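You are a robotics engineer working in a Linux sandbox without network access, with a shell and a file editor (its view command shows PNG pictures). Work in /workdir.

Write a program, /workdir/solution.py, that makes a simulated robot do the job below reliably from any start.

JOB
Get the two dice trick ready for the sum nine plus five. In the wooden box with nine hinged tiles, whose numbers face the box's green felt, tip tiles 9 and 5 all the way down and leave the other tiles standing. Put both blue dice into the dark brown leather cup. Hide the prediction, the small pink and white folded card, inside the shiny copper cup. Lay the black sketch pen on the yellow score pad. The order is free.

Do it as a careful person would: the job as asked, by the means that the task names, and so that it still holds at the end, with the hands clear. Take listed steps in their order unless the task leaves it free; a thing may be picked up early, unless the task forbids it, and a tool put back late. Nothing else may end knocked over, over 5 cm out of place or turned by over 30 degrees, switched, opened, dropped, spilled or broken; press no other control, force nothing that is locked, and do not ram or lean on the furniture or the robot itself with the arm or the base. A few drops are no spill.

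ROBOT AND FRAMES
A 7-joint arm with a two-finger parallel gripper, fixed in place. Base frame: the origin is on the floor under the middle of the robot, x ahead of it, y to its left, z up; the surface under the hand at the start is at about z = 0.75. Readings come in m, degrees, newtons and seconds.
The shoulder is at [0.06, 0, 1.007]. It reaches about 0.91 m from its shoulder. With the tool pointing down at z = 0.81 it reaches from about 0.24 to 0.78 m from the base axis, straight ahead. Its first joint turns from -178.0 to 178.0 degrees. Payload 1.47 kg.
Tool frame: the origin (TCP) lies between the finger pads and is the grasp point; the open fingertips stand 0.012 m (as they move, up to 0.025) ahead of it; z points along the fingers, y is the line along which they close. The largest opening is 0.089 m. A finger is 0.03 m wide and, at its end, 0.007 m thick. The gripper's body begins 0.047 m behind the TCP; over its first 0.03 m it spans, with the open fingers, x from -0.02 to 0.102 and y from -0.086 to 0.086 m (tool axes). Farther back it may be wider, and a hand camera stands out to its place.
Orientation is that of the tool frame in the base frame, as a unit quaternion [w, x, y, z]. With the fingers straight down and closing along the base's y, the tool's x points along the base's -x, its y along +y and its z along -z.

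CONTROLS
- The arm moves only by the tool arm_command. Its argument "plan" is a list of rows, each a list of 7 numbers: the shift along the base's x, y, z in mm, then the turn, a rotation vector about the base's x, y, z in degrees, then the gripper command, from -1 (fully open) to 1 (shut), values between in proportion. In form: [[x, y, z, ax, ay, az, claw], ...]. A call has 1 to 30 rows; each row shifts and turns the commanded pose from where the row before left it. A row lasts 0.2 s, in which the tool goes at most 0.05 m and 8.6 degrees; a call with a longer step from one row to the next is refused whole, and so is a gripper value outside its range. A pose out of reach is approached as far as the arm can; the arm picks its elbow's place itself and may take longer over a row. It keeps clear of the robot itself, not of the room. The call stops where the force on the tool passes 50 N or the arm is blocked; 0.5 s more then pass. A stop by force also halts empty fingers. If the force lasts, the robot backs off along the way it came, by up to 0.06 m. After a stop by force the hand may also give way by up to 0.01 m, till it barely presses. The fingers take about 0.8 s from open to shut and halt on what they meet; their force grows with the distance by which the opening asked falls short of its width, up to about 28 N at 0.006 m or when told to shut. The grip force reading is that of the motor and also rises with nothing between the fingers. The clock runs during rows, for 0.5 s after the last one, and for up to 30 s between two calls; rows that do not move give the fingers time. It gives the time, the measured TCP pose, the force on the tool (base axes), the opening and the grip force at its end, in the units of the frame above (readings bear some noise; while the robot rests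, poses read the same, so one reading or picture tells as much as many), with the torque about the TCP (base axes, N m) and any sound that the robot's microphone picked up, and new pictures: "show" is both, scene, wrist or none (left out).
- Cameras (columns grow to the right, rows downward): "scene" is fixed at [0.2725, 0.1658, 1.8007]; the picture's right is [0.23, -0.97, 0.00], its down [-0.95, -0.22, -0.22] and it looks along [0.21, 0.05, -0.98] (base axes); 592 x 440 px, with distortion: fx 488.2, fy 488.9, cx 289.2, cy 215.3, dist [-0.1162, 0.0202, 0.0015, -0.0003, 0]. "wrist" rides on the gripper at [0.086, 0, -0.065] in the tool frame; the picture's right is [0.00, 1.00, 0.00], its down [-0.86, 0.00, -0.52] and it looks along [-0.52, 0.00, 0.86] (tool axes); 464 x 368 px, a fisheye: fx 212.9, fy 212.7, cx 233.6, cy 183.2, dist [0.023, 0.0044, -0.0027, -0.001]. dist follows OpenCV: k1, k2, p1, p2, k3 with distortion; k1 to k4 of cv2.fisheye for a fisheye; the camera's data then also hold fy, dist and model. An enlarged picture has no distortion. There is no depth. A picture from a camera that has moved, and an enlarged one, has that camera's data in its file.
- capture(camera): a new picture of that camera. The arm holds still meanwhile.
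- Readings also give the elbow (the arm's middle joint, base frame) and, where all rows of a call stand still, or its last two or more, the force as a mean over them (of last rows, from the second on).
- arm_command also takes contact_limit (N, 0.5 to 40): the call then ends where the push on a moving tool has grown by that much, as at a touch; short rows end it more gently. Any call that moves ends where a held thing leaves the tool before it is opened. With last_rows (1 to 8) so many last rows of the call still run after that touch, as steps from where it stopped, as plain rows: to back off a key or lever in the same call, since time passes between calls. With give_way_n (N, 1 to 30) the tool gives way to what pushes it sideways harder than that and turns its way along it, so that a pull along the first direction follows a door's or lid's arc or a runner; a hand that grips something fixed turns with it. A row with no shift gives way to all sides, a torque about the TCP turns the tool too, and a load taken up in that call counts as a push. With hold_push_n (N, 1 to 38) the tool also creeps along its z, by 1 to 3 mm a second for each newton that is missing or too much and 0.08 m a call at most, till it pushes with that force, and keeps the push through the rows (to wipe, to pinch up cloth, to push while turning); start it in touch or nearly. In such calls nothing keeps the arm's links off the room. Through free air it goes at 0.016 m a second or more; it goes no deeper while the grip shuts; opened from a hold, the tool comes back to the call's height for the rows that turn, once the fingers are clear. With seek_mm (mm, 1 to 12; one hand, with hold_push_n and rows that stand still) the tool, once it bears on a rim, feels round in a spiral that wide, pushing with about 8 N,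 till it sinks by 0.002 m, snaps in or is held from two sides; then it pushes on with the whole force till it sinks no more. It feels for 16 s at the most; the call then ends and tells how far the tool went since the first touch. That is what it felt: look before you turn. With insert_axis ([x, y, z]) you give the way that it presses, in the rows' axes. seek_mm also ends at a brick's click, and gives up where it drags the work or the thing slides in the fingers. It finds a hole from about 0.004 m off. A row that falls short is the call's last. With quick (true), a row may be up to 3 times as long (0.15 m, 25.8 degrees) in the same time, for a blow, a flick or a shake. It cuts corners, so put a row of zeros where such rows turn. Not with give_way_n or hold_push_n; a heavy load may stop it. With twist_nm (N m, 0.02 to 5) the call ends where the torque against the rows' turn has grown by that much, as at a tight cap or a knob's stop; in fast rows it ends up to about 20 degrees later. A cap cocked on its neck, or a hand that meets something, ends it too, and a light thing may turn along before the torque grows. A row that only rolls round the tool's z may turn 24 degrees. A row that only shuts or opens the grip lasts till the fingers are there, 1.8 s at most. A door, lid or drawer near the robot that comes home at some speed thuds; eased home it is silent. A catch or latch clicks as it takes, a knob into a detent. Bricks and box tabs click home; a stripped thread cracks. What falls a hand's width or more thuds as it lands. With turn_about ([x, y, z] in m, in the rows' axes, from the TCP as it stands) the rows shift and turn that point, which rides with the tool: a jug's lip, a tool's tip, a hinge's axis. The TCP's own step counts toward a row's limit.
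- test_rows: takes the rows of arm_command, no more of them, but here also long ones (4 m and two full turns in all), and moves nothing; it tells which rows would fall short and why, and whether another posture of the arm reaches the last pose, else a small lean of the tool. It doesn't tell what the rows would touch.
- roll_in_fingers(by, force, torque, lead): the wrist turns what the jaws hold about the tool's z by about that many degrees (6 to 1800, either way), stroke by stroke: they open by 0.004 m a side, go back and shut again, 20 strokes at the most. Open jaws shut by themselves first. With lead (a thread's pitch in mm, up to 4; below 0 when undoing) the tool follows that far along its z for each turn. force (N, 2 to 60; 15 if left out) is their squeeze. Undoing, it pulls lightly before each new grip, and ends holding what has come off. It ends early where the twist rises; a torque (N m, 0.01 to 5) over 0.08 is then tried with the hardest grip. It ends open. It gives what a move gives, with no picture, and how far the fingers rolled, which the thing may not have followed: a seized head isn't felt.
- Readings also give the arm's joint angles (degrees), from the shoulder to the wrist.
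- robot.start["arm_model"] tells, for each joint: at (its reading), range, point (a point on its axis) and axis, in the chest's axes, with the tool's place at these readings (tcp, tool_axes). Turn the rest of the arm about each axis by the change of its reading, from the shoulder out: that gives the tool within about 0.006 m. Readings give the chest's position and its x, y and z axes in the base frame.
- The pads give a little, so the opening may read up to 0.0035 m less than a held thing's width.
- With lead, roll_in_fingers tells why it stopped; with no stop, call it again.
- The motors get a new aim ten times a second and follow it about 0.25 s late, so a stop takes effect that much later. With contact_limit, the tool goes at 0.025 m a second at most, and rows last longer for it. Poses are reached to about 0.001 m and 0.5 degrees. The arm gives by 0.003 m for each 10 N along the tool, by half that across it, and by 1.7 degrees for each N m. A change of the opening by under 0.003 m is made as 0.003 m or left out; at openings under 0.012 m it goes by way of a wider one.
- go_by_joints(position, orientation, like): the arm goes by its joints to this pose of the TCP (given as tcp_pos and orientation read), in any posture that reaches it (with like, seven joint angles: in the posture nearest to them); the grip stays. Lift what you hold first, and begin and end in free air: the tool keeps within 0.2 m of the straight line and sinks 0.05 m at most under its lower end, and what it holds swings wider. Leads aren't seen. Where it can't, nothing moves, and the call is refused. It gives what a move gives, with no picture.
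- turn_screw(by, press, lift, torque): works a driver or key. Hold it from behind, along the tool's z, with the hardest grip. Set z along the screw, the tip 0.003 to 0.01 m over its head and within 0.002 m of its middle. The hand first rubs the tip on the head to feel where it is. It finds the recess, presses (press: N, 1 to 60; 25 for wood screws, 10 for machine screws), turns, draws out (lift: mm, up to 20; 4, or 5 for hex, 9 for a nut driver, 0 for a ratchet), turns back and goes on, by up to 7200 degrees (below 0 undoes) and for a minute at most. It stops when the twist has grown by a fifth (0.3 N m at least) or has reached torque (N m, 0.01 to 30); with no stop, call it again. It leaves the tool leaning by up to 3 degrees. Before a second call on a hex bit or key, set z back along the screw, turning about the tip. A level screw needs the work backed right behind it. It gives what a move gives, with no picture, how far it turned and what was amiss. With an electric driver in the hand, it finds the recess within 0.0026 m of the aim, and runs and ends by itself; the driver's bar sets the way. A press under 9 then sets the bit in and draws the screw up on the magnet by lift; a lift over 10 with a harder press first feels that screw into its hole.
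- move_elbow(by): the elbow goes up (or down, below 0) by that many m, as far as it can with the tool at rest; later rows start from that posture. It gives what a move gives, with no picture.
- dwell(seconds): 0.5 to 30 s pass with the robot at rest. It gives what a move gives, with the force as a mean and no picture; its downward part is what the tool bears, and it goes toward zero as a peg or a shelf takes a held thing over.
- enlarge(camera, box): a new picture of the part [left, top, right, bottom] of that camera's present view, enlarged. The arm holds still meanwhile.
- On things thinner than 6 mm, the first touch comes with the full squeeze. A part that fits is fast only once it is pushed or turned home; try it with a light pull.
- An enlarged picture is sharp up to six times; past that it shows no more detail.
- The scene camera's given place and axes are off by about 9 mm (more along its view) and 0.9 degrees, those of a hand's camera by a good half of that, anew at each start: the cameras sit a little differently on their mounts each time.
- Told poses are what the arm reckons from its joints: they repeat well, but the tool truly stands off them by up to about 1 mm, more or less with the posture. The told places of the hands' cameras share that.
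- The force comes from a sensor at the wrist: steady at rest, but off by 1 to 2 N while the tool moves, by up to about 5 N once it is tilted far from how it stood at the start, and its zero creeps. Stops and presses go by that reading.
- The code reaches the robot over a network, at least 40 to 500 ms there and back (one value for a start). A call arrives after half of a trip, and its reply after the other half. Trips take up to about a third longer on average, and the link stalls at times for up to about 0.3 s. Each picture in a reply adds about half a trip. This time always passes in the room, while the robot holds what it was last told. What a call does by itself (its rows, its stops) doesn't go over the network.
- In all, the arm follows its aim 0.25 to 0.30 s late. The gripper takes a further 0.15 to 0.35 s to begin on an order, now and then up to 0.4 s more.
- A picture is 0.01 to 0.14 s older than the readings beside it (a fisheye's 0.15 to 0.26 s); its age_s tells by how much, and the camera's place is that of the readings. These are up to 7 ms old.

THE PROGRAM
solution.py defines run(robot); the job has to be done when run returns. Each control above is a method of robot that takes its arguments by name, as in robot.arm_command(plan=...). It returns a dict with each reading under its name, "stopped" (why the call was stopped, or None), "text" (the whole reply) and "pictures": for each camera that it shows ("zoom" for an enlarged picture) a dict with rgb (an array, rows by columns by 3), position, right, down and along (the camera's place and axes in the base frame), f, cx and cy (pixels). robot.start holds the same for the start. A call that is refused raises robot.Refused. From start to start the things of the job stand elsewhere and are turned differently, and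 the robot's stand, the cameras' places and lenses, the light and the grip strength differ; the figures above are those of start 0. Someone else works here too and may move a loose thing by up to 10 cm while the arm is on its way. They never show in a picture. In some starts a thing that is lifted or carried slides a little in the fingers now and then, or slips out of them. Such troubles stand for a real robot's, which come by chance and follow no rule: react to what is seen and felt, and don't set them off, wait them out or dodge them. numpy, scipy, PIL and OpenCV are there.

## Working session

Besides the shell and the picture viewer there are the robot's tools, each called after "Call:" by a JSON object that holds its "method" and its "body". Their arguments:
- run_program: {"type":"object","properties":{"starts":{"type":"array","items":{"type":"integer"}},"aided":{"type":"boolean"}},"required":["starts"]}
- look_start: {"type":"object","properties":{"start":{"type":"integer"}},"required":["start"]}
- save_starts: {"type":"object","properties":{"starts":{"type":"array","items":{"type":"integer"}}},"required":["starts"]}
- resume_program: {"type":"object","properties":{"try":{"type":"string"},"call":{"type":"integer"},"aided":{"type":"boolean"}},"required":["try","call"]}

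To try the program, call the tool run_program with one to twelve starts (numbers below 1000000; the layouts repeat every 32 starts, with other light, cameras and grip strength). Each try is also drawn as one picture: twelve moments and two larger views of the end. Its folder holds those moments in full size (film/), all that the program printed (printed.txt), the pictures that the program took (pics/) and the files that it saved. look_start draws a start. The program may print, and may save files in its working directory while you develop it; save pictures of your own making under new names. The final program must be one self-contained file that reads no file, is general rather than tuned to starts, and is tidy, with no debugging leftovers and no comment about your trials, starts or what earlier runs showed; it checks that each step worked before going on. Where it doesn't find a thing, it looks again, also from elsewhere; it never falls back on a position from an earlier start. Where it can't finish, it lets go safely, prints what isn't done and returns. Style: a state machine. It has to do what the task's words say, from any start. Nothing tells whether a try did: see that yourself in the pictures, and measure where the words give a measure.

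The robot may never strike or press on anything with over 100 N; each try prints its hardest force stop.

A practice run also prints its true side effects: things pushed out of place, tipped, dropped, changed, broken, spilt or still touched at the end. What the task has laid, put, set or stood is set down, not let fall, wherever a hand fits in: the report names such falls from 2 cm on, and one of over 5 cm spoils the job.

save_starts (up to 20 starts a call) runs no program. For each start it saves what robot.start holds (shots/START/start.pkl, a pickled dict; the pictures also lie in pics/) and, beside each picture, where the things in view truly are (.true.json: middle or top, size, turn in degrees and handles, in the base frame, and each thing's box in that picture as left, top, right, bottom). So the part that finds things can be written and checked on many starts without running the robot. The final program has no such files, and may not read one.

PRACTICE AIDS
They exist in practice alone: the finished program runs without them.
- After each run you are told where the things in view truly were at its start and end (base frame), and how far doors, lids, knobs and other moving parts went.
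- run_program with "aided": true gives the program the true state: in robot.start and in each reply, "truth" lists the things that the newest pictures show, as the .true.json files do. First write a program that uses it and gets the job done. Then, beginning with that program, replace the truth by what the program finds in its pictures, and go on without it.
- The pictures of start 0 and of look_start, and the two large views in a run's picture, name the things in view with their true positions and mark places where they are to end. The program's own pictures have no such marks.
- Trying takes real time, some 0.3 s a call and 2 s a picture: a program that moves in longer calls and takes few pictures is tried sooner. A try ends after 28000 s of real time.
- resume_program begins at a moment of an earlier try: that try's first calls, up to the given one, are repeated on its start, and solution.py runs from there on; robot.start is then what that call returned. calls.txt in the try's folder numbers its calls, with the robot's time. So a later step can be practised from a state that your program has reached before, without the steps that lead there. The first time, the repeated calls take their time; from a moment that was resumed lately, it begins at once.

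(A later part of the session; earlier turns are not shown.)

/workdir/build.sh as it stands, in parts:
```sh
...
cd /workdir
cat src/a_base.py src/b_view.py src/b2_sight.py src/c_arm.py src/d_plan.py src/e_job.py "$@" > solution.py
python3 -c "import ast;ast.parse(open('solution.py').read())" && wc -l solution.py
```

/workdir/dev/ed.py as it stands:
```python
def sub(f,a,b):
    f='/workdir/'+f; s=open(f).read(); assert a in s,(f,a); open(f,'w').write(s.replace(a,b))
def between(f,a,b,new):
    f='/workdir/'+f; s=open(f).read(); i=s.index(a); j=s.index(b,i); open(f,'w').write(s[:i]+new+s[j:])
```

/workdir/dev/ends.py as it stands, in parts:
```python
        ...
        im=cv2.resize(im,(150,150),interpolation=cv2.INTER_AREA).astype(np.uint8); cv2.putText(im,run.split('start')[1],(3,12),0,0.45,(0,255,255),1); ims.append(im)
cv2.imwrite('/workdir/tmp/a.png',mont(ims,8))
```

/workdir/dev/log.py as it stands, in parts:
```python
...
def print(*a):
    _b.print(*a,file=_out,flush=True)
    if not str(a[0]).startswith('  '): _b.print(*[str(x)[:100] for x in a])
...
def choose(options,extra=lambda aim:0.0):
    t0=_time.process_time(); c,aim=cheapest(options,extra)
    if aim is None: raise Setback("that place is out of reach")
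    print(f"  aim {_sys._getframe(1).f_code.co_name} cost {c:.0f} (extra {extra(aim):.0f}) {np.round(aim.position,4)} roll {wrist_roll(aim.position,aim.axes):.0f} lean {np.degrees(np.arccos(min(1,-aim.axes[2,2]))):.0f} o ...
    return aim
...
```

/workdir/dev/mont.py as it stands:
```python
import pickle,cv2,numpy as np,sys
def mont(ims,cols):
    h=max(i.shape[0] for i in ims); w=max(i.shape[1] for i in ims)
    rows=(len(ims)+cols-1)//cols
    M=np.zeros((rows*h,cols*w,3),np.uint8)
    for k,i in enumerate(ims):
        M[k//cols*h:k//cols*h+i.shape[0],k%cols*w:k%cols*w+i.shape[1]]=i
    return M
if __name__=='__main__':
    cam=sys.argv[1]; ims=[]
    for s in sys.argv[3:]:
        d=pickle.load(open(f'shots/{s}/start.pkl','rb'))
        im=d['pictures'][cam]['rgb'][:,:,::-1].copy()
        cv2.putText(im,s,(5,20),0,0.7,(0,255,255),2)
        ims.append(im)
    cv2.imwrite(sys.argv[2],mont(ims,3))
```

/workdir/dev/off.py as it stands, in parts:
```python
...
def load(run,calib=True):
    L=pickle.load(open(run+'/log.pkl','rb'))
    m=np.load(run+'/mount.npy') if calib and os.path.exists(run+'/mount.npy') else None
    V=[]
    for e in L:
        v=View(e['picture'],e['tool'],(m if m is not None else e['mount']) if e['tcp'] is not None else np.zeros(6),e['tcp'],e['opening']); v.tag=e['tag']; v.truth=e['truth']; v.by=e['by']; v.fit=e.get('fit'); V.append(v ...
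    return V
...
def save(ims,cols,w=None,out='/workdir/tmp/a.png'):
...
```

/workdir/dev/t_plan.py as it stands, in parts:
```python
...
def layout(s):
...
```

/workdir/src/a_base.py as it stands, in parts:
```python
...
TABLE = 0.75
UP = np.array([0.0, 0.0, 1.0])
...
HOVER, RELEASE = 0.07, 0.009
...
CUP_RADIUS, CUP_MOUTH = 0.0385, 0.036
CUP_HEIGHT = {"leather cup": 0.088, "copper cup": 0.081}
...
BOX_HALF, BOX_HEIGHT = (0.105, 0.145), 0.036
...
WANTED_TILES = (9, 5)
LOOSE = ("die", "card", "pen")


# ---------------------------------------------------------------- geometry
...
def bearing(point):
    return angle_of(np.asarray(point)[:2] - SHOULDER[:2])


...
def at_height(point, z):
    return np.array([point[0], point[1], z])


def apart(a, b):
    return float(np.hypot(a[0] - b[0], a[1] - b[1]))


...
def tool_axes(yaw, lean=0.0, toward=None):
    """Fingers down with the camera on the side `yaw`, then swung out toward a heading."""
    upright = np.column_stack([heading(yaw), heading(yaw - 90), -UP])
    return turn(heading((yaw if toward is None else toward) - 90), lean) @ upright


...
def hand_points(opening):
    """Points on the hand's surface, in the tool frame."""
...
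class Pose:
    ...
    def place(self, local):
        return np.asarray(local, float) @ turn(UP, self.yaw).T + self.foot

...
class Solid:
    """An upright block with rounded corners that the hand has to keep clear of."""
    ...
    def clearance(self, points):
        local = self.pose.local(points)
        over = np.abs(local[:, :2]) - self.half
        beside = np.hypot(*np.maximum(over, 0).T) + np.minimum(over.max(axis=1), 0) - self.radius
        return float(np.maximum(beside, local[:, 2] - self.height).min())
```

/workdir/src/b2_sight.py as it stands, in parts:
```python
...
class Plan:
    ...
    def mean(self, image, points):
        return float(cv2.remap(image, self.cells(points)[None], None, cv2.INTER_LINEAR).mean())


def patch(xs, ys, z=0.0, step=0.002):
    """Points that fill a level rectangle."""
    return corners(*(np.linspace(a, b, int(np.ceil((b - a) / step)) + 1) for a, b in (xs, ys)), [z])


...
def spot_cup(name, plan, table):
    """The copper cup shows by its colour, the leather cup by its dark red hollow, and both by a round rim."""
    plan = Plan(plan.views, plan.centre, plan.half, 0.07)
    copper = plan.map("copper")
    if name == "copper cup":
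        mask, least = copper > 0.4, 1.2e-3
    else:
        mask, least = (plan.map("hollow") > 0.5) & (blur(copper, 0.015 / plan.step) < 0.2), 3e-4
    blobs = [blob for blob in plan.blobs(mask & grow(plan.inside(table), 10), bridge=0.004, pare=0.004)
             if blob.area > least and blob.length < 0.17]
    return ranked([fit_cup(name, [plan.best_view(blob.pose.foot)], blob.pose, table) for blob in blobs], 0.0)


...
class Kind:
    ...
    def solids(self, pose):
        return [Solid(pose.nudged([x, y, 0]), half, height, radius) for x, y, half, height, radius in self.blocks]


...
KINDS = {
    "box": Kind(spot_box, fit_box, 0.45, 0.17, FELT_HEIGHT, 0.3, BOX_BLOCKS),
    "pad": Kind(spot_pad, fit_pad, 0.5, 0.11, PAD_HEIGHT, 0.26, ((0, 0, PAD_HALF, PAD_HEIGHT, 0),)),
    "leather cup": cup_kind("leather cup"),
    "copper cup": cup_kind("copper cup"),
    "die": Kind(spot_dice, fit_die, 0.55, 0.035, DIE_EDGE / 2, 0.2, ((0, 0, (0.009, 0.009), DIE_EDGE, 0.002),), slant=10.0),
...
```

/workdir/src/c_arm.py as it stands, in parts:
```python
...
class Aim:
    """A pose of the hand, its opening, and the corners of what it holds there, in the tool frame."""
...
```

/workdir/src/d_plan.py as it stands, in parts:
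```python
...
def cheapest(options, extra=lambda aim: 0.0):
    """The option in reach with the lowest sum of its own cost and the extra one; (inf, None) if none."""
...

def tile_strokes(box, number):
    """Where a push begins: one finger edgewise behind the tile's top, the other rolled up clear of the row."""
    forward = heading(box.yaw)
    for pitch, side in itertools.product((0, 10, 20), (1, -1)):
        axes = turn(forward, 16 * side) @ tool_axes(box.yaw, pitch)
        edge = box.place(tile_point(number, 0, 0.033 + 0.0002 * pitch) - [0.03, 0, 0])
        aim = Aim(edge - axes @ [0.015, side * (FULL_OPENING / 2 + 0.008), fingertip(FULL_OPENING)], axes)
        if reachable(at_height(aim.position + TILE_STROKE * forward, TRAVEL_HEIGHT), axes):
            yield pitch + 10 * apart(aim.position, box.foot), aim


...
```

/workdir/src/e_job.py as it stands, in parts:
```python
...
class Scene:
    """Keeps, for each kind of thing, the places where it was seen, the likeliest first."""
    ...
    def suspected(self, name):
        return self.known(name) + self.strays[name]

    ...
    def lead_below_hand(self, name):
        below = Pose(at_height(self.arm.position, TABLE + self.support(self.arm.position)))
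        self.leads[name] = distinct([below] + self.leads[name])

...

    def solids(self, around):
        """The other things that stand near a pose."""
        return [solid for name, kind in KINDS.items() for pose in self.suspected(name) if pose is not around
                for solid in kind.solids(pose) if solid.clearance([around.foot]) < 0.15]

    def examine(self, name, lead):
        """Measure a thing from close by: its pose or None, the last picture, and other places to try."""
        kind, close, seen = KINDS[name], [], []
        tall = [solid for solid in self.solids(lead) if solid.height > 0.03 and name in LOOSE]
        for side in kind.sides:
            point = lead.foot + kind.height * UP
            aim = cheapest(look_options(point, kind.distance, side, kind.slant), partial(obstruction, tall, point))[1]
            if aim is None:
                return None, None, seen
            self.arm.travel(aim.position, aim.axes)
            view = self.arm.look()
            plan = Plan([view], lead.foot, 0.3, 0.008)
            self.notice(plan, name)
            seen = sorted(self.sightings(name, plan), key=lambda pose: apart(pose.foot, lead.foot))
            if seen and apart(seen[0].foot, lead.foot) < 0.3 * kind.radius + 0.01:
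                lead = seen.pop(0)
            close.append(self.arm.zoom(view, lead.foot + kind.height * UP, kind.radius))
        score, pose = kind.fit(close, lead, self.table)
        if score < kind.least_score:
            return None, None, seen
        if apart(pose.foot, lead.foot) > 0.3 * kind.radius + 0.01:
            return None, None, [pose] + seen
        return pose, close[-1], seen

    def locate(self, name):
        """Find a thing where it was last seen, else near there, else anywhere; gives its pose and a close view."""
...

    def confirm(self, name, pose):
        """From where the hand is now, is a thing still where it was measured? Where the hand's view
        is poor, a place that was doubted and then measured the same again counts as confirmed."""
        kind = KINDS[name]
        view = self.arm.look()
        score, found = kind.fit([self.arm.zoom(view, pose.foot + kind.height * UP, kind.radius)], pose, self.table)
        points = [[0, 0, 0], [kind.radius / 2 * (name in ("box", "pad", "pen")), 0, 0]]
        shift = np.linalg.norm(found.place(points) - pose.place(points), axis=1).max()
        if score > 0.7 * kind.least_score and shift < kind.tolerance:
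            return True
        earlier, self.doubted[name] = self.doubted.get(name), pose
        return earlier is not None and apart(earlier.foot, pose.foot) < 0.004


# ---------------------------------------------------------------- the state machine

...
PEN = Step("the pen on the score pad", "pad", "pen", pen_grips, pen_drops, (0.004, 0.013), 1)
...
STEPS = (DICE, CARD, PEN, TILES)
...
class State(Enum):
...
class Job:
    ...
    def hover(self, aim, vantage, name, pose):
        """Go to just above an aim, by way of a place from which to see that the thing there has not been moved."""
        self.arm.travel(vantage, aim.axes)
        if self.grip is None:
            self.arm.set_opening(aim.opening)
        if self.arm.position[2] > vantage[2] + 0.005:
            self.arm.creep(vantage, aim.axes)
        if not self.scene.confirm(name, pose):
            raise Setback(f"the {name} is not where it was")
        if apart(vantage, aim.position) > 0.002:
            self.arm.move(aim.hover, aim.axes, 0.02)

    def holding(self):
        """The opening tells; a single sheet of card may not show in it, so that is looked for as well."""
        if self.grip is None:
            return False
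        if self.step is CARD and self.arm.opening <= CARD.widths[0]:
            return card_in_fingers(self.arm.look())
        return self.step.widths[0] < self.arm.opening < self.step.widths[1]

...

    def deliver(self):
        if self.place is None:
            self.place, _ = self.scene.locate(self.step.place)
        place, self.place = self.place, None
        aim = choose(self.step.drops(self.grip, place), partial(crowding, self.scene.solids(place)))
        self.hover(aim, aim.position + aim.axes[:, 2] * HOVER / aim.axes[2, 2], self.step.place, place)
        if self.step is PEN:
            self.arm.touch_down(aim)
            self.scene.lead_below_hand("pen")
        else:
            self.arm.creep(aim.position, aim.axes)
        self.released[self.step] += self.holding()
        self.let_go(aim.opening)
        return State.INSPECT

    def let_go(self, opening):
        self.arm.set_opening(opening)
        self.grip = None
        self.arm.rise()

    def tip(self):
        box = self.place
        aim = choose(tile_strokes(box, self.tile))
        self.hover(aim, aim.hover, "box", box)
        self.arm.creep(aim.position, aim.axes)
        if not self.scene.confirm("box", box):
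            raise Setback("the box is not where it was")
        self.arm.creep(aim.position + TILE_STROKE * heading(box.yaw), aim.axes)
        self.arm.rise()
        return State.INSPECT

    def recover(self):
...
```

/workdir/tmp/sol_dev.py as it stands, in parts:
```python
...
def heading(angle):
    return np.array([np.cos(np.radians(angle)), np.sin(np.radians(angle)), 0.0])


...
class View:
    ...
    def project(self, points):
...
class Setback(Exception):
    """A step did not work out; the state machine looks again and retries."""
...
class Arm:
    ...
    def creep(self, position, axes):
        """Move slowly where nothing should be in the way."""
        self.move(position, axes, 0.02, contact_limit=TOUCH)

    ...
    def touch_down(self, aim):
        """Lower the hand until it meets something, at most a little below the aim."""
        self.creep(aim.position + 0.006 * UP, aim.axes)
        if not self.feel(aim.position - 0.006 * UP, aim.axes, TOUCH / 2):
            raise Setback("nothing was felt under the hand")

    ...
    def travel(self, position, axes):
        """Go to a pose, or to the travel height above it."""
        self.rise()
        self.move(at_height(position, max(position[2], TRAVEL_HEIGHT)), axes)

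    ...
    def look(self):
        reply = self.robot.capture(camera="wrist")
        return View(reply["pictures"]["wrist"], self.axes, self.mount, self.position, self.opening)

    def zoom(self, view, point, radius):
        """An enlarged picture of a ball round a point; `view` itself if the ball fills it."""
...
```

```bash
cd /workdir/dev; cat > e2.py <<'EOF'
from ed import *
sub('src/b2_sight.py','blob.pose, table) for blob in blobs], 0.0)','blob.pose, table) for blob in blobs], 0.35)')
sub('src/d_plan.py','''def tile_strokes(''','''def detours(start, goal, table):
    """Places well within the table's edge to pass on the way from start to goal."""
    edge = table[:, :2].astype(np.float32)
    for via in patch((-0.3, 0.3), (-0.3, 0.3), step=0.03) + (start + goal) / 2:
        if cv2.pointPolygonTest(edge, via[:2].tolist(), True) > 0.06:
            yield 200 * (apart(start, via) + apart(via, goal)), Aim(via, tool_axes(bearing(via)))


def overflight(solids, start, goal, via):
    """A cost that grows as the way leads over things that a load should not fall on."""
    way = np.vstack([np.linspace(end, via.position, 30)[3:] for end in (start, goal)])
    return 4 * max([40 - 1000 * solid.clearance(way * [1, 1, 0]) for solid in solids] + [0])


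def tile_strokes(''')
sub('src/e_job.py','''    def solids(self, around):
        """The other things that stand near a pose."""
        return [solid for name, kind in KINDS.items() for pose in self.suspected(name) if pose is not around
                for solid in kind.solids(pose) if solid.clearance([around.foot]) < 0.15]
''','''    def solids(self, around, within=0.15, taller_than=0.0):
        """The other things that stand near a pose."""
        return [solid for name, kind in KINDS.items() for pose in self.suspected(name) if pose is not around
                for solid in kind.solids(pose)
                if solid.height > taller_than and solid.clearance([around.foot]) < within]
''')
sub('src/e_job.py','''tall = [solid for solid in self.solids(lead) if solid.height > 0.03 and name in LOOSE]''','''tall = self.solids(lead, taller_than=TALL) if name in LOOSE else []''')
sub('src/a_base.py','''LOOSE = ("die", "card", "pen")
''','''LOOSE = ("die", "card", "pen")
TALL = 0.03
''')
between('src/e_job.py','    def confirm(self','# ---------------------------------------------------------------- the state machine','''    def confirm(self, name, pose):
        """Check from where the hand is now that a thing is still where it was measured. The view from
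        there can be poor, so a place that was doubted and then measured the same again passes too."""
        kind = KINDS[name]
        view = self.arm.zoom(self.arm.look(), pose.foot + kind.height * UP, kind.radius)
        score, found = kind.fit([view], pose, self.table)
        points = [[0, 0, 0], [kind.radius / 2 * (name in ("box", "pad", "pen")), 0, 0]]
        shift = np.linalg.norm(found.place(points) - pose.place(points), axis=1).max()
        if score < 0.7 * kind.least_score or shift > kind.tolerance:
            earlier, self.doubted[name] = self.doubted.get(name), pose
            if earlier is None or apart(earlier.foot, pose.foot) > 0.004:
                raise Setback(f"the {name} is not where it was")


''')
sub('src/e_job.py','''        if not self.scene.confirm(name, pose):
            raise Setback(f"the {name} is not where it was")
''','''        self.scene.confirm(name, pose)
''')
sub('src/e_job.py','''        if not self.scene.confirm("box", box):
            raise Setback("the box is not where it was")
''','''        self.scene.confirm("box", box)
''')
between('src/e_job.py','    def deliver(self','    def let_go(self','''    def deliver(self):
        name = self.step.place
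        if self.place is None:
            self.place, _ = self.scene.locate(name)
        place, self.place = self.place, None
        aim = choose(self.step.drops(self.grip, place), partial(crowding, self.scene.solids(place)))
        vantage = aim.position + aim.axes[:, 2] * HOVER / aim.axes[2, 2]
        self.skirt(self.scene.solids(place, np.inf, TALL), vantage)
        self.hover(aim, vantage, name, place)
        if self.step is PEN:
            self.arm.touch_down(aim)
            self.scene.lead_below_hand("pen")
        else:
            lowest = (np.vstack([self.grip.load, hand_points(aim.opening)]) @ aim.axes[2]).min()
            brink = at_height(aim.position, TABLE + CUP_HEIGHT[name] + 0.006 - lowest)
            for position in (brink, aim.position):
                self.arm.creep(position, aim.axes)
                self.scene.confirm(name, place)
        self.released[self.step] += self.holding()
        self.let_go(aim.opening)
        return State.INSPECT

    def skirt(self, solids, goal):
        """Where the straight way leads over the box or a cup, carry the load round it."""
        start = self.arm.position
        risk = partial(overflight, solids, start, goal)
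        via = cheapest(detours(start, goal, self.scene.table), risk)[1]
        if via is not None and risk(via) + 40 < risk(Aim((start + goal) / 2, via.axes)):
            self.arm.travel(via.position, via.axes)

''')
EOF
python3 e2.py; cd ..; ./build.sh dev/log.py; cd dev; cat > t_route.py <<'EOF'
from t_plan import *
from mont import mont
ims=[]; F={'die':[], 'card':[], 'pen':[]}
for s in range(32):
    L=layout(s); box=L['box'][0]; sc=Scene(None); sc.leads=layout(s)
    rs=[r for r in sorted(glob.glob('/workdir/runs/01[3-9]_start*/table.npy')) if int(r.split('start')[1].split('/')[0])%32==s]
    if not rs: continue
    table=np.load(rs[-1])
    im=np.full((200,200,3),255,np.uint8)
    px=lambda p:(int((1.0-p[1])*150),int((1.1-p[0])*150))
    cv2.polylines(im,[np.array([px(q) for q in table])],True,(150,150,150))
    cv2.polylines(im,[np.array([px(q) for q in box.place([[-.105,-.145,0],[-.105,.145,0],[.105,.145,0],[.105,-.145,0]])])],True,(0,120,0))
    cv2.circle(im,px(L['leather cup'][0].foot),6,(0,0,0)); cv2.circle(im,px(L['copper cup'][0].foot),6,(0,120,255))
    for st,col in zip(STEPS[:3],((255,0,0),(255,0,255),(0,0,0))):
        goal=sc.leads[st.place][0]
        sol=[Solid(box,BOX_HALF,1)]+[Solid(L[c][0],(0,0),1,CUP_RADIUS) for c in CUP_HEIGHT if c!=st.place]
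        for p in L[st.thing]:
            a,b=at_height(p.foot,0.9),at_height(goal.foot,0.91); t0=time.process_time()
            risk=partial(overflight,sc.solids(goal,np.inf,TALL),a,b); via=cheapest(detours(a,b,table),risk)[1]
            go=via is not None and risk(via)+40<risk(Aim((a+b)/2,via.axes)); m=via.position if go else (a+b)/2
            path=np.vstack([np.linspace(a,m,20),np.linspace(m,b,20)])*[1,1,0]
            over=np.mean([min(x.clearance([q]) for x in sol)<0.01 for q in path])
            F[st.thing].append((go,over,apart(a,m)+apart(m,b),time.process_time()-t0))
            cv2.line(im,px(a),px(m),col); cv2.line(im,px(b),px(m),col)
    cv2.putText(im,str(s),(3,12),0,0.45,(0,0,255)); ims.append(im)
for k,v in F.items(): print(k,np.mean(v,axis=0).round(3),np.max(v,axis=0).round(2))
cv2.imwrite('/workdir/tmp/a.png',mont(ims,8))
EOF
python3 t_route.py
```

```text
1498 solution.py
die [0.067 0.    0.351 0.01 ] [1.   0.   0.59 0.02]
card [0.9   0.002 0.601 0.028] [1.   0.08 1.05 0.05]
pen [0.    0.    0.523 0.009] [0.   0.   0.67 0.01]
```

View /workdir/tmp/a.png

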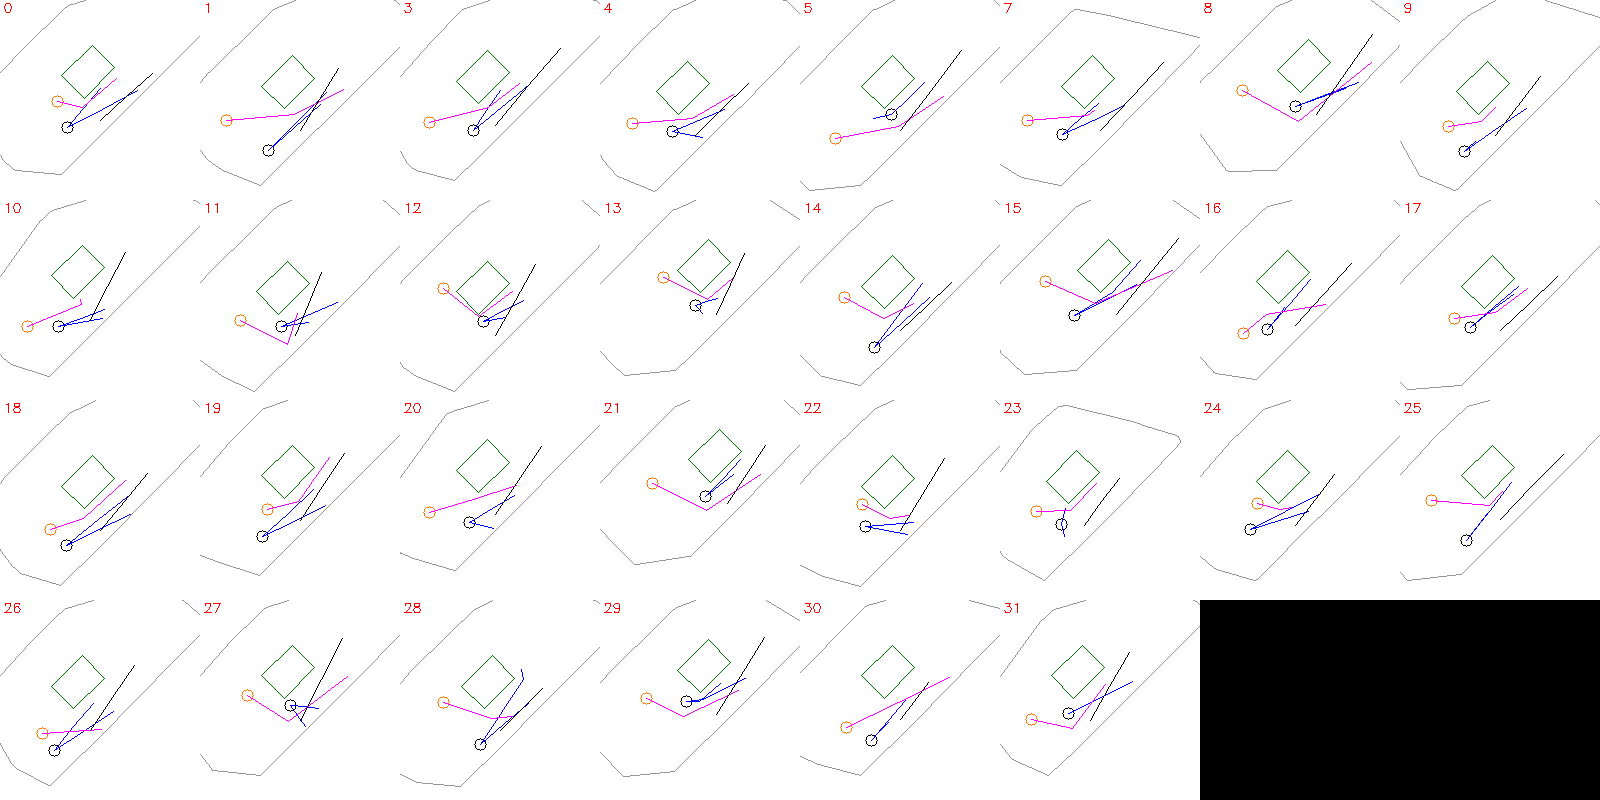

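Call:
{"method": "run_program", "body": {"starts": [130,133,134,136,143]}}

```text
start 130: the program ran to its end; ended at 262 s after 188 calls; force stops 0; side effects: none; picture: runs/021_start130/film.png
truly, at the start (base frame, m): number nine tile middle [0.42, 0.517, 0.789], turned to -0.0 degrees (shut 0.0, open 118.0); number five tile middle [0.504, 0.434, 0.789], turned to -0.0 degrees (shut 0.0, open 118.0); blue die middle [0.217, 0.552, 0.759], turned 149.0 degrees; dice cup middle [0.133, 0.499, 0.794], turned 7.0 degrees; blue die middle [0.409, 0.166, 0.759], turned -92.0 degrees; folded card middle [0.3, 0.274, 0.75], turned -95.0 degrees; conjuring cup middle [0.444, 0.782, 0.79], turned 86.0 degrees; black sketch pen middle [0.234, 0.395, 0.755], turned -40.0 degrees; score pad middle [0.567, 0.119, 0.754], turned 167.0 degrees; pen cap middle [0.19, 0.432, 0.755], turned -40.0 degrees; folded card leaf middle [0.293, 0.275, 0.764], turned to 0.3 degrees (shut -50.0, open 120.0); number eight tile middle [0.441, 0.496, 0.789], turned to -0.0 degrees (shut 0.0, open 118.0); number seven tile middle [0.462, 0.475, 0.789], turned to -0.0 degrees (shut 0.0, open 118.0); number six tile middle [0.483, 0.454, 0.789], turned to -0.0 degrees (shut 0.0, open 118.0); number four tile middle [0.525, 0.413, 0.789], turned to -0.0 degrees (shut 0.0, open 118.0)
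truly, at the end (base frame, m): number nine tile middle [0.44, 0.537, 0.766], turned to 118.0 degrees (shut 0.0, open 118.0); number five tile middle [0.524, 0.453, 0.766], turned to 118.0 degrees (shut 0.0, open 118.0); dice cup middle [0.133, 0.499, 0.794], turned 7.0 degrees; folded card middle [0.445, 0.782, 0.785], turned -121.0 degrees; conjuring cup middle [0.444, 0.782, 0.79], turned 86.0 degrees; black sketch pen middle [0.571, 0.124, 0.763], turned 57.0 degrees; score pad middle [0.567, 0.119, 0.754], turned 167.0 degrees; number eight tile middle [0.441, 0.496, 0.789], turned to -0.0 degrees (shut 0.0, open 118.0); number seven tile middle [0.462, 0.475, 0.789], turned to -0.0 degrees (shut 0.0, open 118.0); number six tile middle [0.483, 0.454, 0.789], turned to -0.0 degrees (shut 0.0, open 118.0); number four tile middle [0.525, 0.413, 0.789], turned to -0.0 degrees (shut 0.0, open 118.0); number three tile middle [0.546, 0.392, 0.789], turned to -0.0 degrees (shut 0.0, open 118.0); number tile box middle [0.551, 0.481, 0.768], turned 135.0 degrees; number two tile middle [0.566, 0.371, 0.789], turned to -0.0 degrees (shut 0.0, open 118.0); number one tile middle [0.587, 0.35, 0.789], turned to -0.0 degrees (shut 0.0, open 118.0); folded card leaf middle [0.435, 0.789, 0.791], turned to -8.9 degrees (shut -50.0, open 120.0)
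truly, parts that move: number nine tile turns from 0 (shut) to 118 (open) degrees: -0 at the start, -0 to 118 on the way, 118 at the end; number five tile turns from 0 (shut) to 118 (open) degrees: -0 at the start, -0 to 118 on the way, 118 at the end; folded card leaf turns from -50 (shut) to 120 (open) degrees: 0.3 at the start, -8.9 to 4 on the way, -8.9 at the end; number eight tile turns from 0 (shut) to 118 (open) degrees: -0 at the start, -0 to -0 on the way, -0 at the end; number seven tile turns from 0 (shut) to 118 (open) degrees: -0 at the start, -0 to -0 on the way, -0 at the end; number six tile turns from 0 (shut) to 118 (open) degrees: -0 at the start, -0 to -0 on the way, -0 at the end; number four tile turns from 0 (shut) to 118 (open) degrees: -0 at the start, -0 to -0 on the way, -0 at the end; number three tile turns from 0 (shut) to 118 (open) degrees: -0 at the start, -0 to -0 on the way, -0 at the end
deliver: the leather cup is not where it was
The trick is ready.
end t 261.6

start 133: the program ran to its end; ended at 289 s after 190 calls; force stops 0; side effects: none; picture: runs/021_start133/film.png
truly, at the start (base frame, m): number nine tile middle [0.42, 0.446, 0.789], turned to -0.0 degrees (shut 0.0, open 118.0); number five tile middle [0.504, 0.363, 0.789], turned to -0.0 degrees (shut 0.0, open 118.0); blue die middle [0.307, 0.509, 0.759], turned 51.0 degrees; dice cup middle [0.34, 0.387, 0.794], turned -27.0 degrees; blue die middle [0.55, 0.173, 0.759], turned 96.0 degrees; folded card middle [0.455, 0.049, 0.75], turned -48.0 degrees; conjuring cup middle [0.18, 0.762, 0.79], turned 146.0 degrees; black sketch pen middle [0.234, 0.325, 0.755], turned -40.0 degrees; score pad middle [0.764, -0.076, 0.754], turned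 -91.0 degrees; folded card leaf middle [0.449, 0.045, 0.764], turned to 0.3 degrees (shut -50.0, open 120.0); number two tile middle [0.566, 0.3, 0.789], turned to -0.0 degrees (shut 0.0, open 118.0); number three tile middle [0.546, 0.321, 0.789], turned to -0.0 degrees (shut 0.0, open 118.0); number one tile middle [0.587, 0.279, 0.789], turned to -0.0 degrees (shut 0.0, open 118.0); number four tile middle [0.525, 0.342, 0.789], turned to -0.0 degrees (shut 0.0, open 118.0); number six tile middle [0.483, 0.384, 0.789], turned to -0.0 degrees (shut 0.0, open 118.0); number seven tile middle [0.462, 0.405, 0.789], turned to -0.0 degrees (shut 0.0, open 118.0)
truly, at the end (base frame, m): number nine tile middle [0.44, 0.466, 0.766], turned to 118.0 degrees (shut 0.0, open 118.0); number five tile middle [0.524, 0.383, 0.766], turned to 118.0 degrees (shut 0.0, open 118.0); blue die middle [0.327, 0.37, 0.764], turned 130.0 degrees; dice cup middle [0.34, 0.387, 0.794], turned -27.0 degrees; blue die middle [0.342, 0.387, 0.764], turned 178.0 degrees; folded card middle [0.183, 0.768, 0.776], turned -28.0 degrees; conjuring cup middle [0.18, 0.762, 0.79], turned 146.0 degrees; black sketch pen middle [0.757, -0.074, 0.763], turned 159.0 degrees; score pad middle [0.764, -0.076, 0.754], turned -91.0 degrees; number eight tile middle [0.441, 0.425, 0.789], turned to -0.0 degrees (shut 0.0, open 118.0); number seven tile middle [0.462, 0.405, 0.789], turned to -0.0 degrees (shut 0.0, open 118.0); number six tile middle [0.483, 0.384, 0.789], turned to -0.0 degrees (shut 0.0, open 118.0); number four tile middle [0.525, 0.342, 0.789], turned to -0.0 degrees (shut 0.0, open 118.0); number tile box middle [0.551, 0.41, 0.768], turned 135.0 degrees; number three tile middle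 [0.546, 0.321, 0.789], turned to -0.0 degrees (shut 0.0, open 118.0); number two tile middle [0.566, 0.3, 0.789], turned to -0.0 degrees (shut 0.0, open 118.0)
truly, parts that move: number nine tile turns from 0 (shut) to 118 (open) degrees: -0 at the start, -0 to 118 on the way, 118 at the end; number five tile turns from 0 (shut) to 118 (open) degrees: -0 at the start, -0 to 118 on the way, 118 at the end; folded card leaf turns from -50 (shut) to 120 (open) degrees: 0.3 at the start, -2.9 to 2.6 on the way, -2.9 at the end; number two tile turns from 0 (shut) to 118 (open) degrees: -0 at the start, -0 to -0 on the way, -0 at the end; number three tile turns from 0 (shut) to 118 (open) degrees: -0 at the start, -0 to -0 on the way, -0 at the end; number one tile turns from 0 (shut) to 118 (open) degrees: -0 at the start, -0 to -0 on the way, -0 at the end; number four tile turns from 0 (shut) to 118 (open) degrees: -0 at the start, -0 to -0 on the way, -0 at the end; number six tile turns from 0 (shut) to 118 (open) degrees: -0 at the start, -0 to -0 on the way, -0 at the end
deliver: the leather cup is not where it was
The trick is ready.
end t 289.4

start 134: the program ran to its end; ended at 336 s after 187 calls; force stops 0; side effects: none; picture: runs/021_start134/film.png
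truly, at the start (base frame, m): number nine tile middle [0.456, 0.411, 0.789], turned to -0.0 degrees (shut 0.0, open 118.0); number five tile middle [0.539, 0.327, 0.789], turned to -0.0 degrees (shut 0.0, open 118.0); blue die middle [0.501, 0.213, 0.759], turned -152.0 degrees; dice cup middle [0.11, 0.444, 0.794], turned 53.0 degrees; blue die middle [0.649, 0.191, 0.759], turned 1.0 degrees; folded card middle [0.564, 0.126, 0.75], turned -135.0 degrees; conjuring cup middle [0.407, 0.767, 0.79], turned 69.0 degrees; black sketch pen middle [0.269, 0.289, 0.755], turned -40.0 degrees; score pad middle [0.755, -0.025, 0.754], turned -27.0 degrees; number eight tile middle [0.477, 0.39, 0.789], turned to -0.0 degrees (shut 0.0, open 118.0); number seven tile middle [0.498, 0.369, 0.789], turned to -0.0 degrees (shut 0.0, open 118.0); number six tile middle [0.518, 0.348, 0.789], turned to -0.0 degrees (shut 0.0, open 118.0); pen cap middle [0.225, 0.326, 0.755], turned -40.0 degrees; number four tile middle [0.56, 0.307, 0.789], turned to -0.0 degrees (shut 0.0, open 118.0); number three tile middle [0.581, 0.286, 0.789], turned to -0.0 degrees (shut 0.0, open 118.0)
truly, at the end (base frame, m): number nine tile middle [0.476, 0.431, 0.766], turned to 118.0 degrees (shut 0.0, open 118.0); number five tile middle [0.559, 0.347, 0.766], turned to 118.0 degrees (shut 0.0, open 118.0); dice cup middle [0.11, 0.444, 0.794], turned 53.0 degrees; folded card middle [0.41, 0.764, 0.783], turned -131.0 degrees; conjuring cup middle [0.407, 0.767, 0.79], turned 69.0 degrees; black sketch pen middle [0.751, -0.03, 0.763], turned -137.0 degrees; score pad middle [0.755, -0.025, 0.754], turned -27.0 degrees; number eight tile middle [0.477, 0.39, 0.789], turned to -0.0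 degrees (shut 0.0, open 118.0); number seven tile middle [0.498, 0.369, 0.789], turned to -0.0 degrees (shut 0.0, open 118.0); number six tile middle [0.518, 0.348, 0.789], turned to -0.0 degrees (shut 0.0, open 118.0); number four tile middle [0.56, 0.307, 0.789], turned to -0.0 degrees (shut 0.0, open 118.0); number tile box middle [0.587, 0.375, 0.768], turned 135.0 degrees; number three tile middle [0.581, 0.286, 0.789], turned to -0.0 degrees (shut 0.0, open 118.0); number two tile middle [0.602, 0.265, 0.789], turned to -0.0 degrees (shut 0.0, open 118.0); number one tile middle [0.623, 0.244, 0.789], turned to -0.0 degrees (shut 0.0, open 118.0); folded card leaf middle [0.401, 0.772, 0.787], turned to -10.8 degrees (shut -50.0, open 120.0)
truly, parts that move: number nine tile turns from 0 (shut) to 118 (open) degrees: -0 at the start, -0 to 118 on the way, 118 at the end; number five tile turns from 0 (shut) to 118 (open) degrees: -0 at the start, -0 to 118 on the way, 118 at the end; number eight tile turns from 0 (shut) to 118 (open) degrees: -0 at the start, -0 to -0 on the way, -0 at the end; number seven tile turns from 0 (shut) to 118 (open) degrees: -0 at the start, -0 to -0 on the way, -0 at the end; number six tile turns from 0 (shut) to 118 (open) degrees: -0 at the start, -0 to -0 on the way, -0 at the end; number four tile turns from 0 (shut) to 118 (open) degrees: -0 at the start, -0 to -0 on the way, -0 at the end; number three tile turns from 0 (shut) to 118 (open) degrees: -0 at the start, -0 to -0 on the way, -0 at the end; number two tile turns from 0 (shut) to 118 (open) degrees: -0 at the start, -0 to -0 on the way, -0 at the end
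deliver: the leather cup is not where it was
The trick is ready.
end t 335.4

start 136: the program ran to its end; ended at 400 s after 239 calls; force stops 0; side effects: none; picture: runs/021_start136/film.png
truly, at the start (base frame, m): number nine tile middle [0.527, 0.34, 0.789], turned to -0.0 degrees (shut 0.0, open 118.0); number five tile middle [0.61, 0.257, 0.789], turned to -0.0 degrees (shut 0.0, open 118.0); blue die middle [0.509, 0.028, 0.759], turned -64.0 degrees; dice cup middle [0.391, 0.366, 0.794], turned 63.0 degrees; blue die middle [0.547, -0.058, 0.759], turned -178.0 degrees; folded card middle [0.69, -0.142, 0.75], turned -127.0 degrees; conjuring cup middle [0.496, 0.714, 0.79], turned -147.0 degrees; black sketch pen middle [0.34, 0.219, 0.755], turned -40.0 degrees; score pad middle [0.868, -0.153, 0.754], turned -110.0 degrees; pen cap middle [0.296, 0.256, 0.755], turned -40.0 degrees
truly, at the end (base frame, m): number nine tile middle [0.546, 0.36, 0.766], turned to 118.0 degrees (shut 0.0, open 118.0); number five tile middle [0.63, 0.277, 0.766], turned to 118.0 degrees (shut 0.0, open 118.0); blue die middle [0.378, 0.348, 0.764], turned -43.0 degrees; dice cup middle [0.391, 0.366, 0.794], turned 63.0 degrees; blue die middle [0.405, 0.379, 0.766], turned 41.0 degrees; folded card middle [0.506, 0.715, 0.776], turned 178.0 degrees; conjuring cup middle [0.496, 0.714, 0.79], turned -147.0 degrees; black sketch pen middle [0.866, -0.153, 0.763], turned 170.0 degrees; score pad middle [0.868, -0.153, 0.754], turned -110.0 degrees; number eight tile middle [0.547, 0.319, 0.789], turned to -0.0 degrees (shut 0.0, open 118.0); number seven tile middle [0.568, 0.298, 0.789], turned to -0.0 degrees (shut 0.0, open 118.0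); number six tile middle [0.589, 0.278, 0.789], turned to -0.0 degrees (shut 0.0, open 118.0); folded card leaf middle [0.491, 0.713, 0.776], turned to -1.6 degrees (shut -50.0, open 120.0); number tile box middle [0.657, 0.304, 0.768], turned 135.0 degrees; number four tile middle [0.631, 0.236, 0.789], turned to -0.0 degrees (shut 0.0, open 118.0); number three tile middle [0.652, 0.215, 0.789], turned to -0.0 degrees (shut 0.0, open 118.0)
truly, parts that move: number nine tile turns from 0 (shut) to 118 (open) degrees: -0 at the start, -0 to 118 on the way, 118 at the end; number five tile turns from 0 (shut) to 118 (open) degrees: -0 at the start, -0 to 118 on the way, 118 at the end; number eight tile turns from 0 (shut) to 118 (open) degrees: -0 at the start, -0 to -0 on the way, -0 at the end; number seven tile turns from 0 (shut) to 118 (open) degrees: -0 at the start, -0 to -0 on the way, -0 at the end; number six tile turns from 0 (shut) to 118 (open) degrees: -0 at the start, -0 to -0 on the way, -0 at the end; number four tile turns from 0 (shut) to 118 (open) degrees: -0 at the start, -0 to -0 on the way, -0 at the end; number three tile turns from 0 (shut) to 118 (open) degrees: -0 at the start, -0 to -0 on the way, -0 at the end; number two tile turns from 0 (shut) to 118 (open) degrees: -0 at the start, -0 to -0 on the way, -0 at the end
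deliver: the leather cup is not where it was
deliver: stopped in row 14: the held thing left the tool; the commanded pose is now the measured one
The trick is ready.
end t 399.8

start 143: the program ran to its end; ended at 359 s after 239 calls; force stops 0; side effects: none; picture: runs/021_start143/film.png
truly, at the start (base frame, m): number nine tile middle [0.527, 0.34, 0.789], turned to -0.0 degrees (shut 0.0, open 118.0); number five tile middle [0.61, 0.257, 0.789], turned to -0.0 degrees (shut 0.0, open 118.0); blue die middle [0.537, 0.091, 0.759], turned 20.0 degrees; dice cup middle [0.329, 0.501, 0.794], turned -127.0 degrees; blue die middle [0.694, 0.062, 0.759], turned 51.0 degrees; folded card middle [0.633, -0.157, 0.75], turned 159.0 degrees; conjuring cup middle [0.554, 0.695, 0.79], turned 112.0 degrees; black sketch pen middle [0.34, 0.219, 0.755], turned -40.0 degrees; score pad middle [0.845, -0.187, 0.754], turned -177.0 degrees; number six tile middle [0.589, 0.278, 0.789], turned to -0.0 degrees (shut 0.0, open 118.0); number seven tile middle [0.568, 0.298, 0.789], turned to -0.0 degrees (shut 0.0, open 118.0); number eight tile middle [0.547, 0.319, 0.789], turned to -0.0 degrees (shut 0.0, open 118.0); number four tile middle [0.631, 0.236, 0.789], turned to -0.0 degrees (shut 0.0, open 118.0); number three tile middle [0.652, 0.215, 0.789], turned to -0.0 degrees (shut 0.0, open 118.0); pen cap middle [0.296, 0.256, 0.755], turned -40.0 degrees; number two tile middle [0.673, 0.194, 0.789], turned to -0.0 degrees (shut 0.0, open 118.0)
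truly, at the end (base frame, m): number nine tile middle [0.546, 0.36, 0.766], turned to 118.0 degrees (shut 0.0, open 118.0); number five tile middle [0.63, 0.277, 0.766], turned to 118.0 degrees (shut 0.0, open 118.0); dice cup middle [0.329, 0.501, 0.794], turned -127.0 degrees; blue die middle [0.327, 0.499, 0.764], turned 148.0 degrees; folded card middle [0.557, 0.694, 0.79], turned -135.0 degrees; conjuring cup middle [0.554, 0.695, 0.79], turned 112.0 degrees; black sketch pen middle [0.847, -0.182, 0.763], turned 73.0 degrees; score pad middle [0.845, -0.187, 0.754], turned -177.0 degrees; number eight tile middle [0.547, 0.319, 0.789], turned to -0.0 degrees (shut 0.0, open 118.0); number seven tile middle [0.568, 0.298, 0.789], turned to -0.0 degrees (shut 0.0, open 118.0); folded card leaf middle [0.549, 0.697, 0.801], turned to -6.1 degrees (shut -50.0, open 120.0); number six tile middle [0.589, 0.278, 0.789], turned to -0.0 degrees (shut 0.0, open 118.0); number tile box middle [0.657, 0.304, 0.768], turned 135.0 degrees; number four tile middle [0.631, 0.236, 0.789], turned to -0.0 degrees (shut 0.0, open 118.0); number three tile middle [0.652, 0.215, 0.789], turned to -0.0 degrees (shut 0.0, open 118.0)
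truly, parts that move: number nine tile turns from 0 (shut) to 118 (open) degrees: -0 at the start, -0 to 118 on the way, 118 at the end; number five tile turns from 0 (shut) to 118 (open) degrees: -0 at the start, -0 to 118 on the way, 118 at the end; number six tile turns from 0 (shut) to 118 (open) degrees: -0 at the start, -0 to -0 on the way, -0 at the end; number seven tile turns from 0 (shut) to 118 (open) degrees: -0 at the start, -0 to -0 on the way, -0 at the end; number eight tile turns from 0 (shut) to 118 (open) degrees: -0 at the start, -0 to -0 on the way, -0 at the end; number four tile turns from 0 (shut) to 118 (open) degrees: -0 at the start, -0 to -0 on the way, -0 at the end; number three tile turns from 0 (shut) to 118 (open) degrees: -0 at the start, -0 to -0 on the way, -0 at the end; number two tile turns from 0 (shut) to 118 (open) degrees: -0 at the start, -0 to -0 on the way, -0 at the end
deliver: the leather cup is not where it was
The trick is ready.
end t 358.6
```

```bash
cd /workdir; for r in runs/021*; do echo $r; grep -E "confirm (leather|copper)|deliver:|inside|shut|stop\]" $r/dev.txt | sed -E 's/\(.*\)//; s/t[0-9]+ confirm //; s/ cup//; s/\[.*//' | tr -s ' ' | tr '\n' '|'; echo; done; cd dev; cat > t_low.py <<'EOF'
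from off import *
ims=[]
for run in ('021_start130','021_start143'):
    V=load('/workdir/runs/'+run)
    for name in CUP_HEIGHT:
        for i in [i for i,v in enumerate(V) if v.fit and v.fit[0]==name and v.by[0] in('zoom','look') and 'confirm' in v.by][:3]:
            v=V[i]; im=(255*(v.rgb/255)**0.6).astype(np.uint8)
            for p,c in((v.fit[5],(0,255,0)),(v.fit[2],(0,255,255))):
                ring=at_height(p,TABLE+CUP_HEIGHT[name])+0.0385*np.array([heading(a) for a in range(0,360,15)])
                for q in v.project(ring): cv2.circle(im,tuple(int(x) for x in q),2,c,-1)
            ims.append(cv2.resize(im,(260,220),interpolation=cv2.INTER_AREA))
save(ims,6)
EOF
python3 t_low.py
```

```text
runs/021_start130
 shut 0.0181 | #14 leather 0.52 d2.7| #16 leather 0.45 d2.5| #18 leather 0.17 d76.2|deliver: the leather is not where it was| #22 leather 0.51 d2.7| #24 leather 0.44 d2.7| #26 leather 0.17 d76.2| shut 0.0181 | #34 leather 0.47 d2.7| #36 leather 0.43 d2.7| #38 leather 0.18 d80.4| inside unred 453 mm2| shut 0.0104 | #50 copper 0.80 d1.1| #52 copper 0.38 d1.1| #54 copper 0.43 d0.7| inside unred 1236 mm2| shut 0.008 | | inside unred 476 mm2| inside unred 1227 mm2|
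runs/021_start133
 shut 0.018 | #14 leather 0.56 d2.1| #16 leather 0.44 d2.5| #18 leather 0.16 d1.1|deliver: the leather is not where it was| #22 leather 0.53 d2.5| #24 leather 0.45 d2.1| #26 leather 0.16 d1.4| shut 0.018 | #34 leather 0.54 d1.8| #36 leather 0.45 d2.1| #38 leather 0.16 d1.4| inside unred 488 mm2| shut 0.0113 | #50 copper 0.69 d0.5| #52 copper 0.59 d0.7| #54 copper 0.55 d0.7| inside unred 138 mm2| shut 0.0079 | | inside unred 495 mm2| inside unred 146 mm2|
runs/021_start134
 shut 0.0182 | #14 leather 0.59 d0.7| #16 leather 0.47 d1.0| #17 leather 0.17 d1.8|deliver: the leather is not where it was| #21 leather 0.60 d1.1| #23 leather 0.47 d0.5| #24 leather 0.17 d1.1| shut 0.0221 | #32 leather 0.68 d0.0| #34 leather 0.46 d0.7| #36 leather 0.45 d0.5| inside unred 559 mm2| shut 0.0116 | #48 copper 0.72 d0.0| #50 copper 0.49 d1.1| #52 copper 0.43 d0.5| inside unred 1175 mm2| shut 0.0079 | | inside unred 574 mm2| inside unred 1186 mm2|
runs/021_start136
 shut 0.018 | #14 leather 0.53 d1.1| #16 leather 0.43 d0.7| #17 leather 0.19 d2.9|deliver: the leather is not where it was| #21 leather 0.52 d1.1| #23 leather 0.44 d1.1| #24 leather 0.19 d2.9| shut 0.018 | #32 leather 0.54 d1.1| #34 leather 0.44 d1.1| #35 leather 0.19 d3.6| inside unred 571 mm2| shut 0.0117 | |deliver: stopped in row 14: the held thing left the tool; the commanded pose is now the measured one| #50 copper 0.73 d0.5| #52 copper 0.57 d0.5| #54 copper 0.54 d0.7| inside unred 0 mm2| shut 0.012 | #72 copper 0.65 d0.5| #74 copper 0.38 d2.2| #76 copper 0.45 d1.6| inside unred 129 mm2| shut 0.0081 | | inside unred 570 mm2| inside unred 124 mm2|
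runs/021_start143
 shut 0.018 | #14 leather 0.59 d0.5| #16 leather 0.47 d0.5| #18 leather 0.17 d2.9|deliver: the leather is not where it was| #22 leather 0.59 d0.7| #24 leather 0.46 d0.7| #26 leather 0.16 d2.5| shut 0.018 | #34 leather 0.56 d0.0| #36 leather 0.46 d0.5| #38 leather 0.16 d2.8| inside unred 438 mm2| shut 0.0 | #51 copper 0.76 d1.0| #53 copper 0.51 d1.0| #55 copper 0.54 d0.7| inside unred 0 mm2| shut 0.0124 | #73 copper 0.67 d1.8| #75 copper 0.46 d0.5| #77 copper 0.42 d1.0| inside unred 898 mm2| shut 0.008 | | inside unred 476 mm2| inside unred 872 mm2|Traceback (most recent call last):
  File "/workdir/dev/t_low.py", line 12, in <module>
    save(ims,6)
    ~~~~^^^^^^^
  File "/workdir/dev/off.py", line 32, in save
    cv2.imwrite(out,mont(o,cols))
                    ~~~~^^^^^^^^
  File "/workdir/dev/mont.py", line 3, in mont
    h=max(i.shape[0] for i in ims); w=max(i.shape[1] for i in ims)
ValueError: max() iterable argument is empty
```

View /workdir/tmp/a.png

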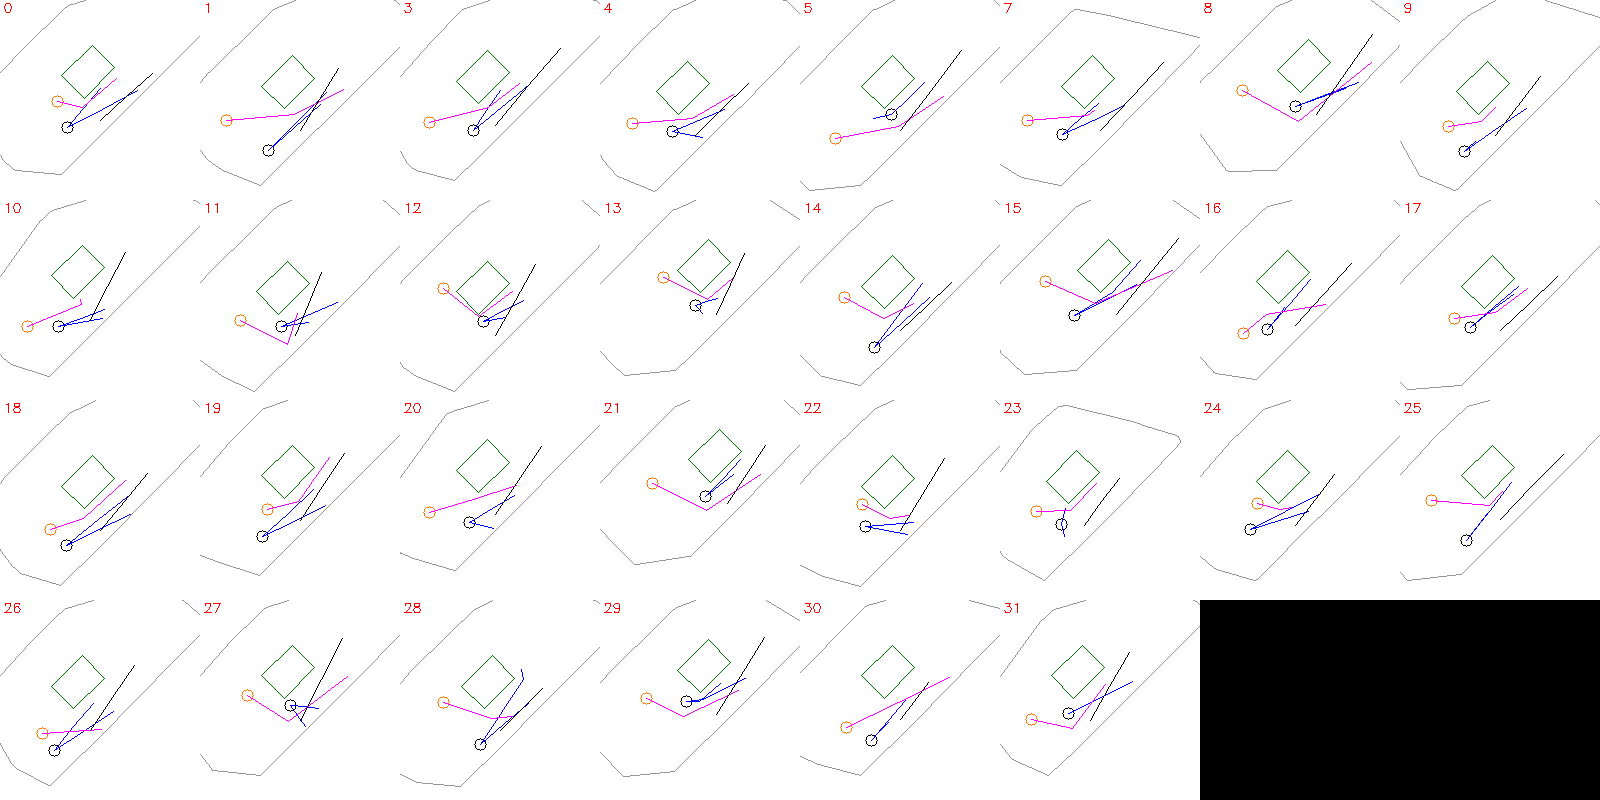

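```bash
cd /workdir; grep -c "shut 0.0008" runs/0*/dev.txt | grep -v ":0"; grep "card" runs/021_start143/dev.txt runs/021_start136/dev.txt -h; grep "stop\]" runs/021_start136/dev.txt | cut -c1-30,110-170; cd dev; sed -i "s/ and v.by\[0\] in('zoom','look') and 'confirm' in v.by/ and v.tag.startswith('conf')/" t_low.py; python3 t_low.py
```

```text
runs/014_start89/dev.txt:1
runs/015_start74/dev.txt:7
runs/018_start112/dev.txt:1
  mount [ 5.   3.1 -8.2  6.9  8.   1.7] {'box': 1, 'pad': 1, 'leather cup': 1, 'copper cup': 1, 'die': 2, 'card': 1, 'pen': 3}
  #46 t135 examine card 0.93 (0.6306,-0.1513,0.750,158d) d5.9
  #48 t149 confirm card 0.95 (0.6299,-0.1516,0.750,159d) d0.7
  #69 t213 examine card 0.89 (0.7246,-0.1653,0.750,27d,lie1) d5.2
  #71 t224 confirm card 0.91 (0.7250,-0.1651,0.750,28d,lie1) d0.5
  mount [ -4.6   0.6  -3.2   0.7 -12.5  -2.2] {'box': 1, 'pad': 1, 'leather cup': 1, 'copper cup': 1, 'die': 2, 'card': 1, 'pen': 1}
  #43 t151 examine card 0.90 (0.6866,-0.1417,0.750,-128d) d4.0
  #45 t162 confirm card 0.93 (0.6871,-0.1428,0.750,-128d) d1.1
  #68 t236 examine card 0.82 (0.3815,0.1982,0.750,-58d,lie3) d3.0
  #70 t248 confirm card 0.77 (0.3831,0.2033,0.750,-57d,lie3) d5.3
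  [stop] 176.1 stopped in row .3554, 0.2835, 0.9101] [0.2, -0.3, -0.2] 0.0
  [stop] 330.5 stopped in row w lies on the ro [0.8674, -0.1534, 0.7894] [-0.1, -0.1, 1.0] 
```

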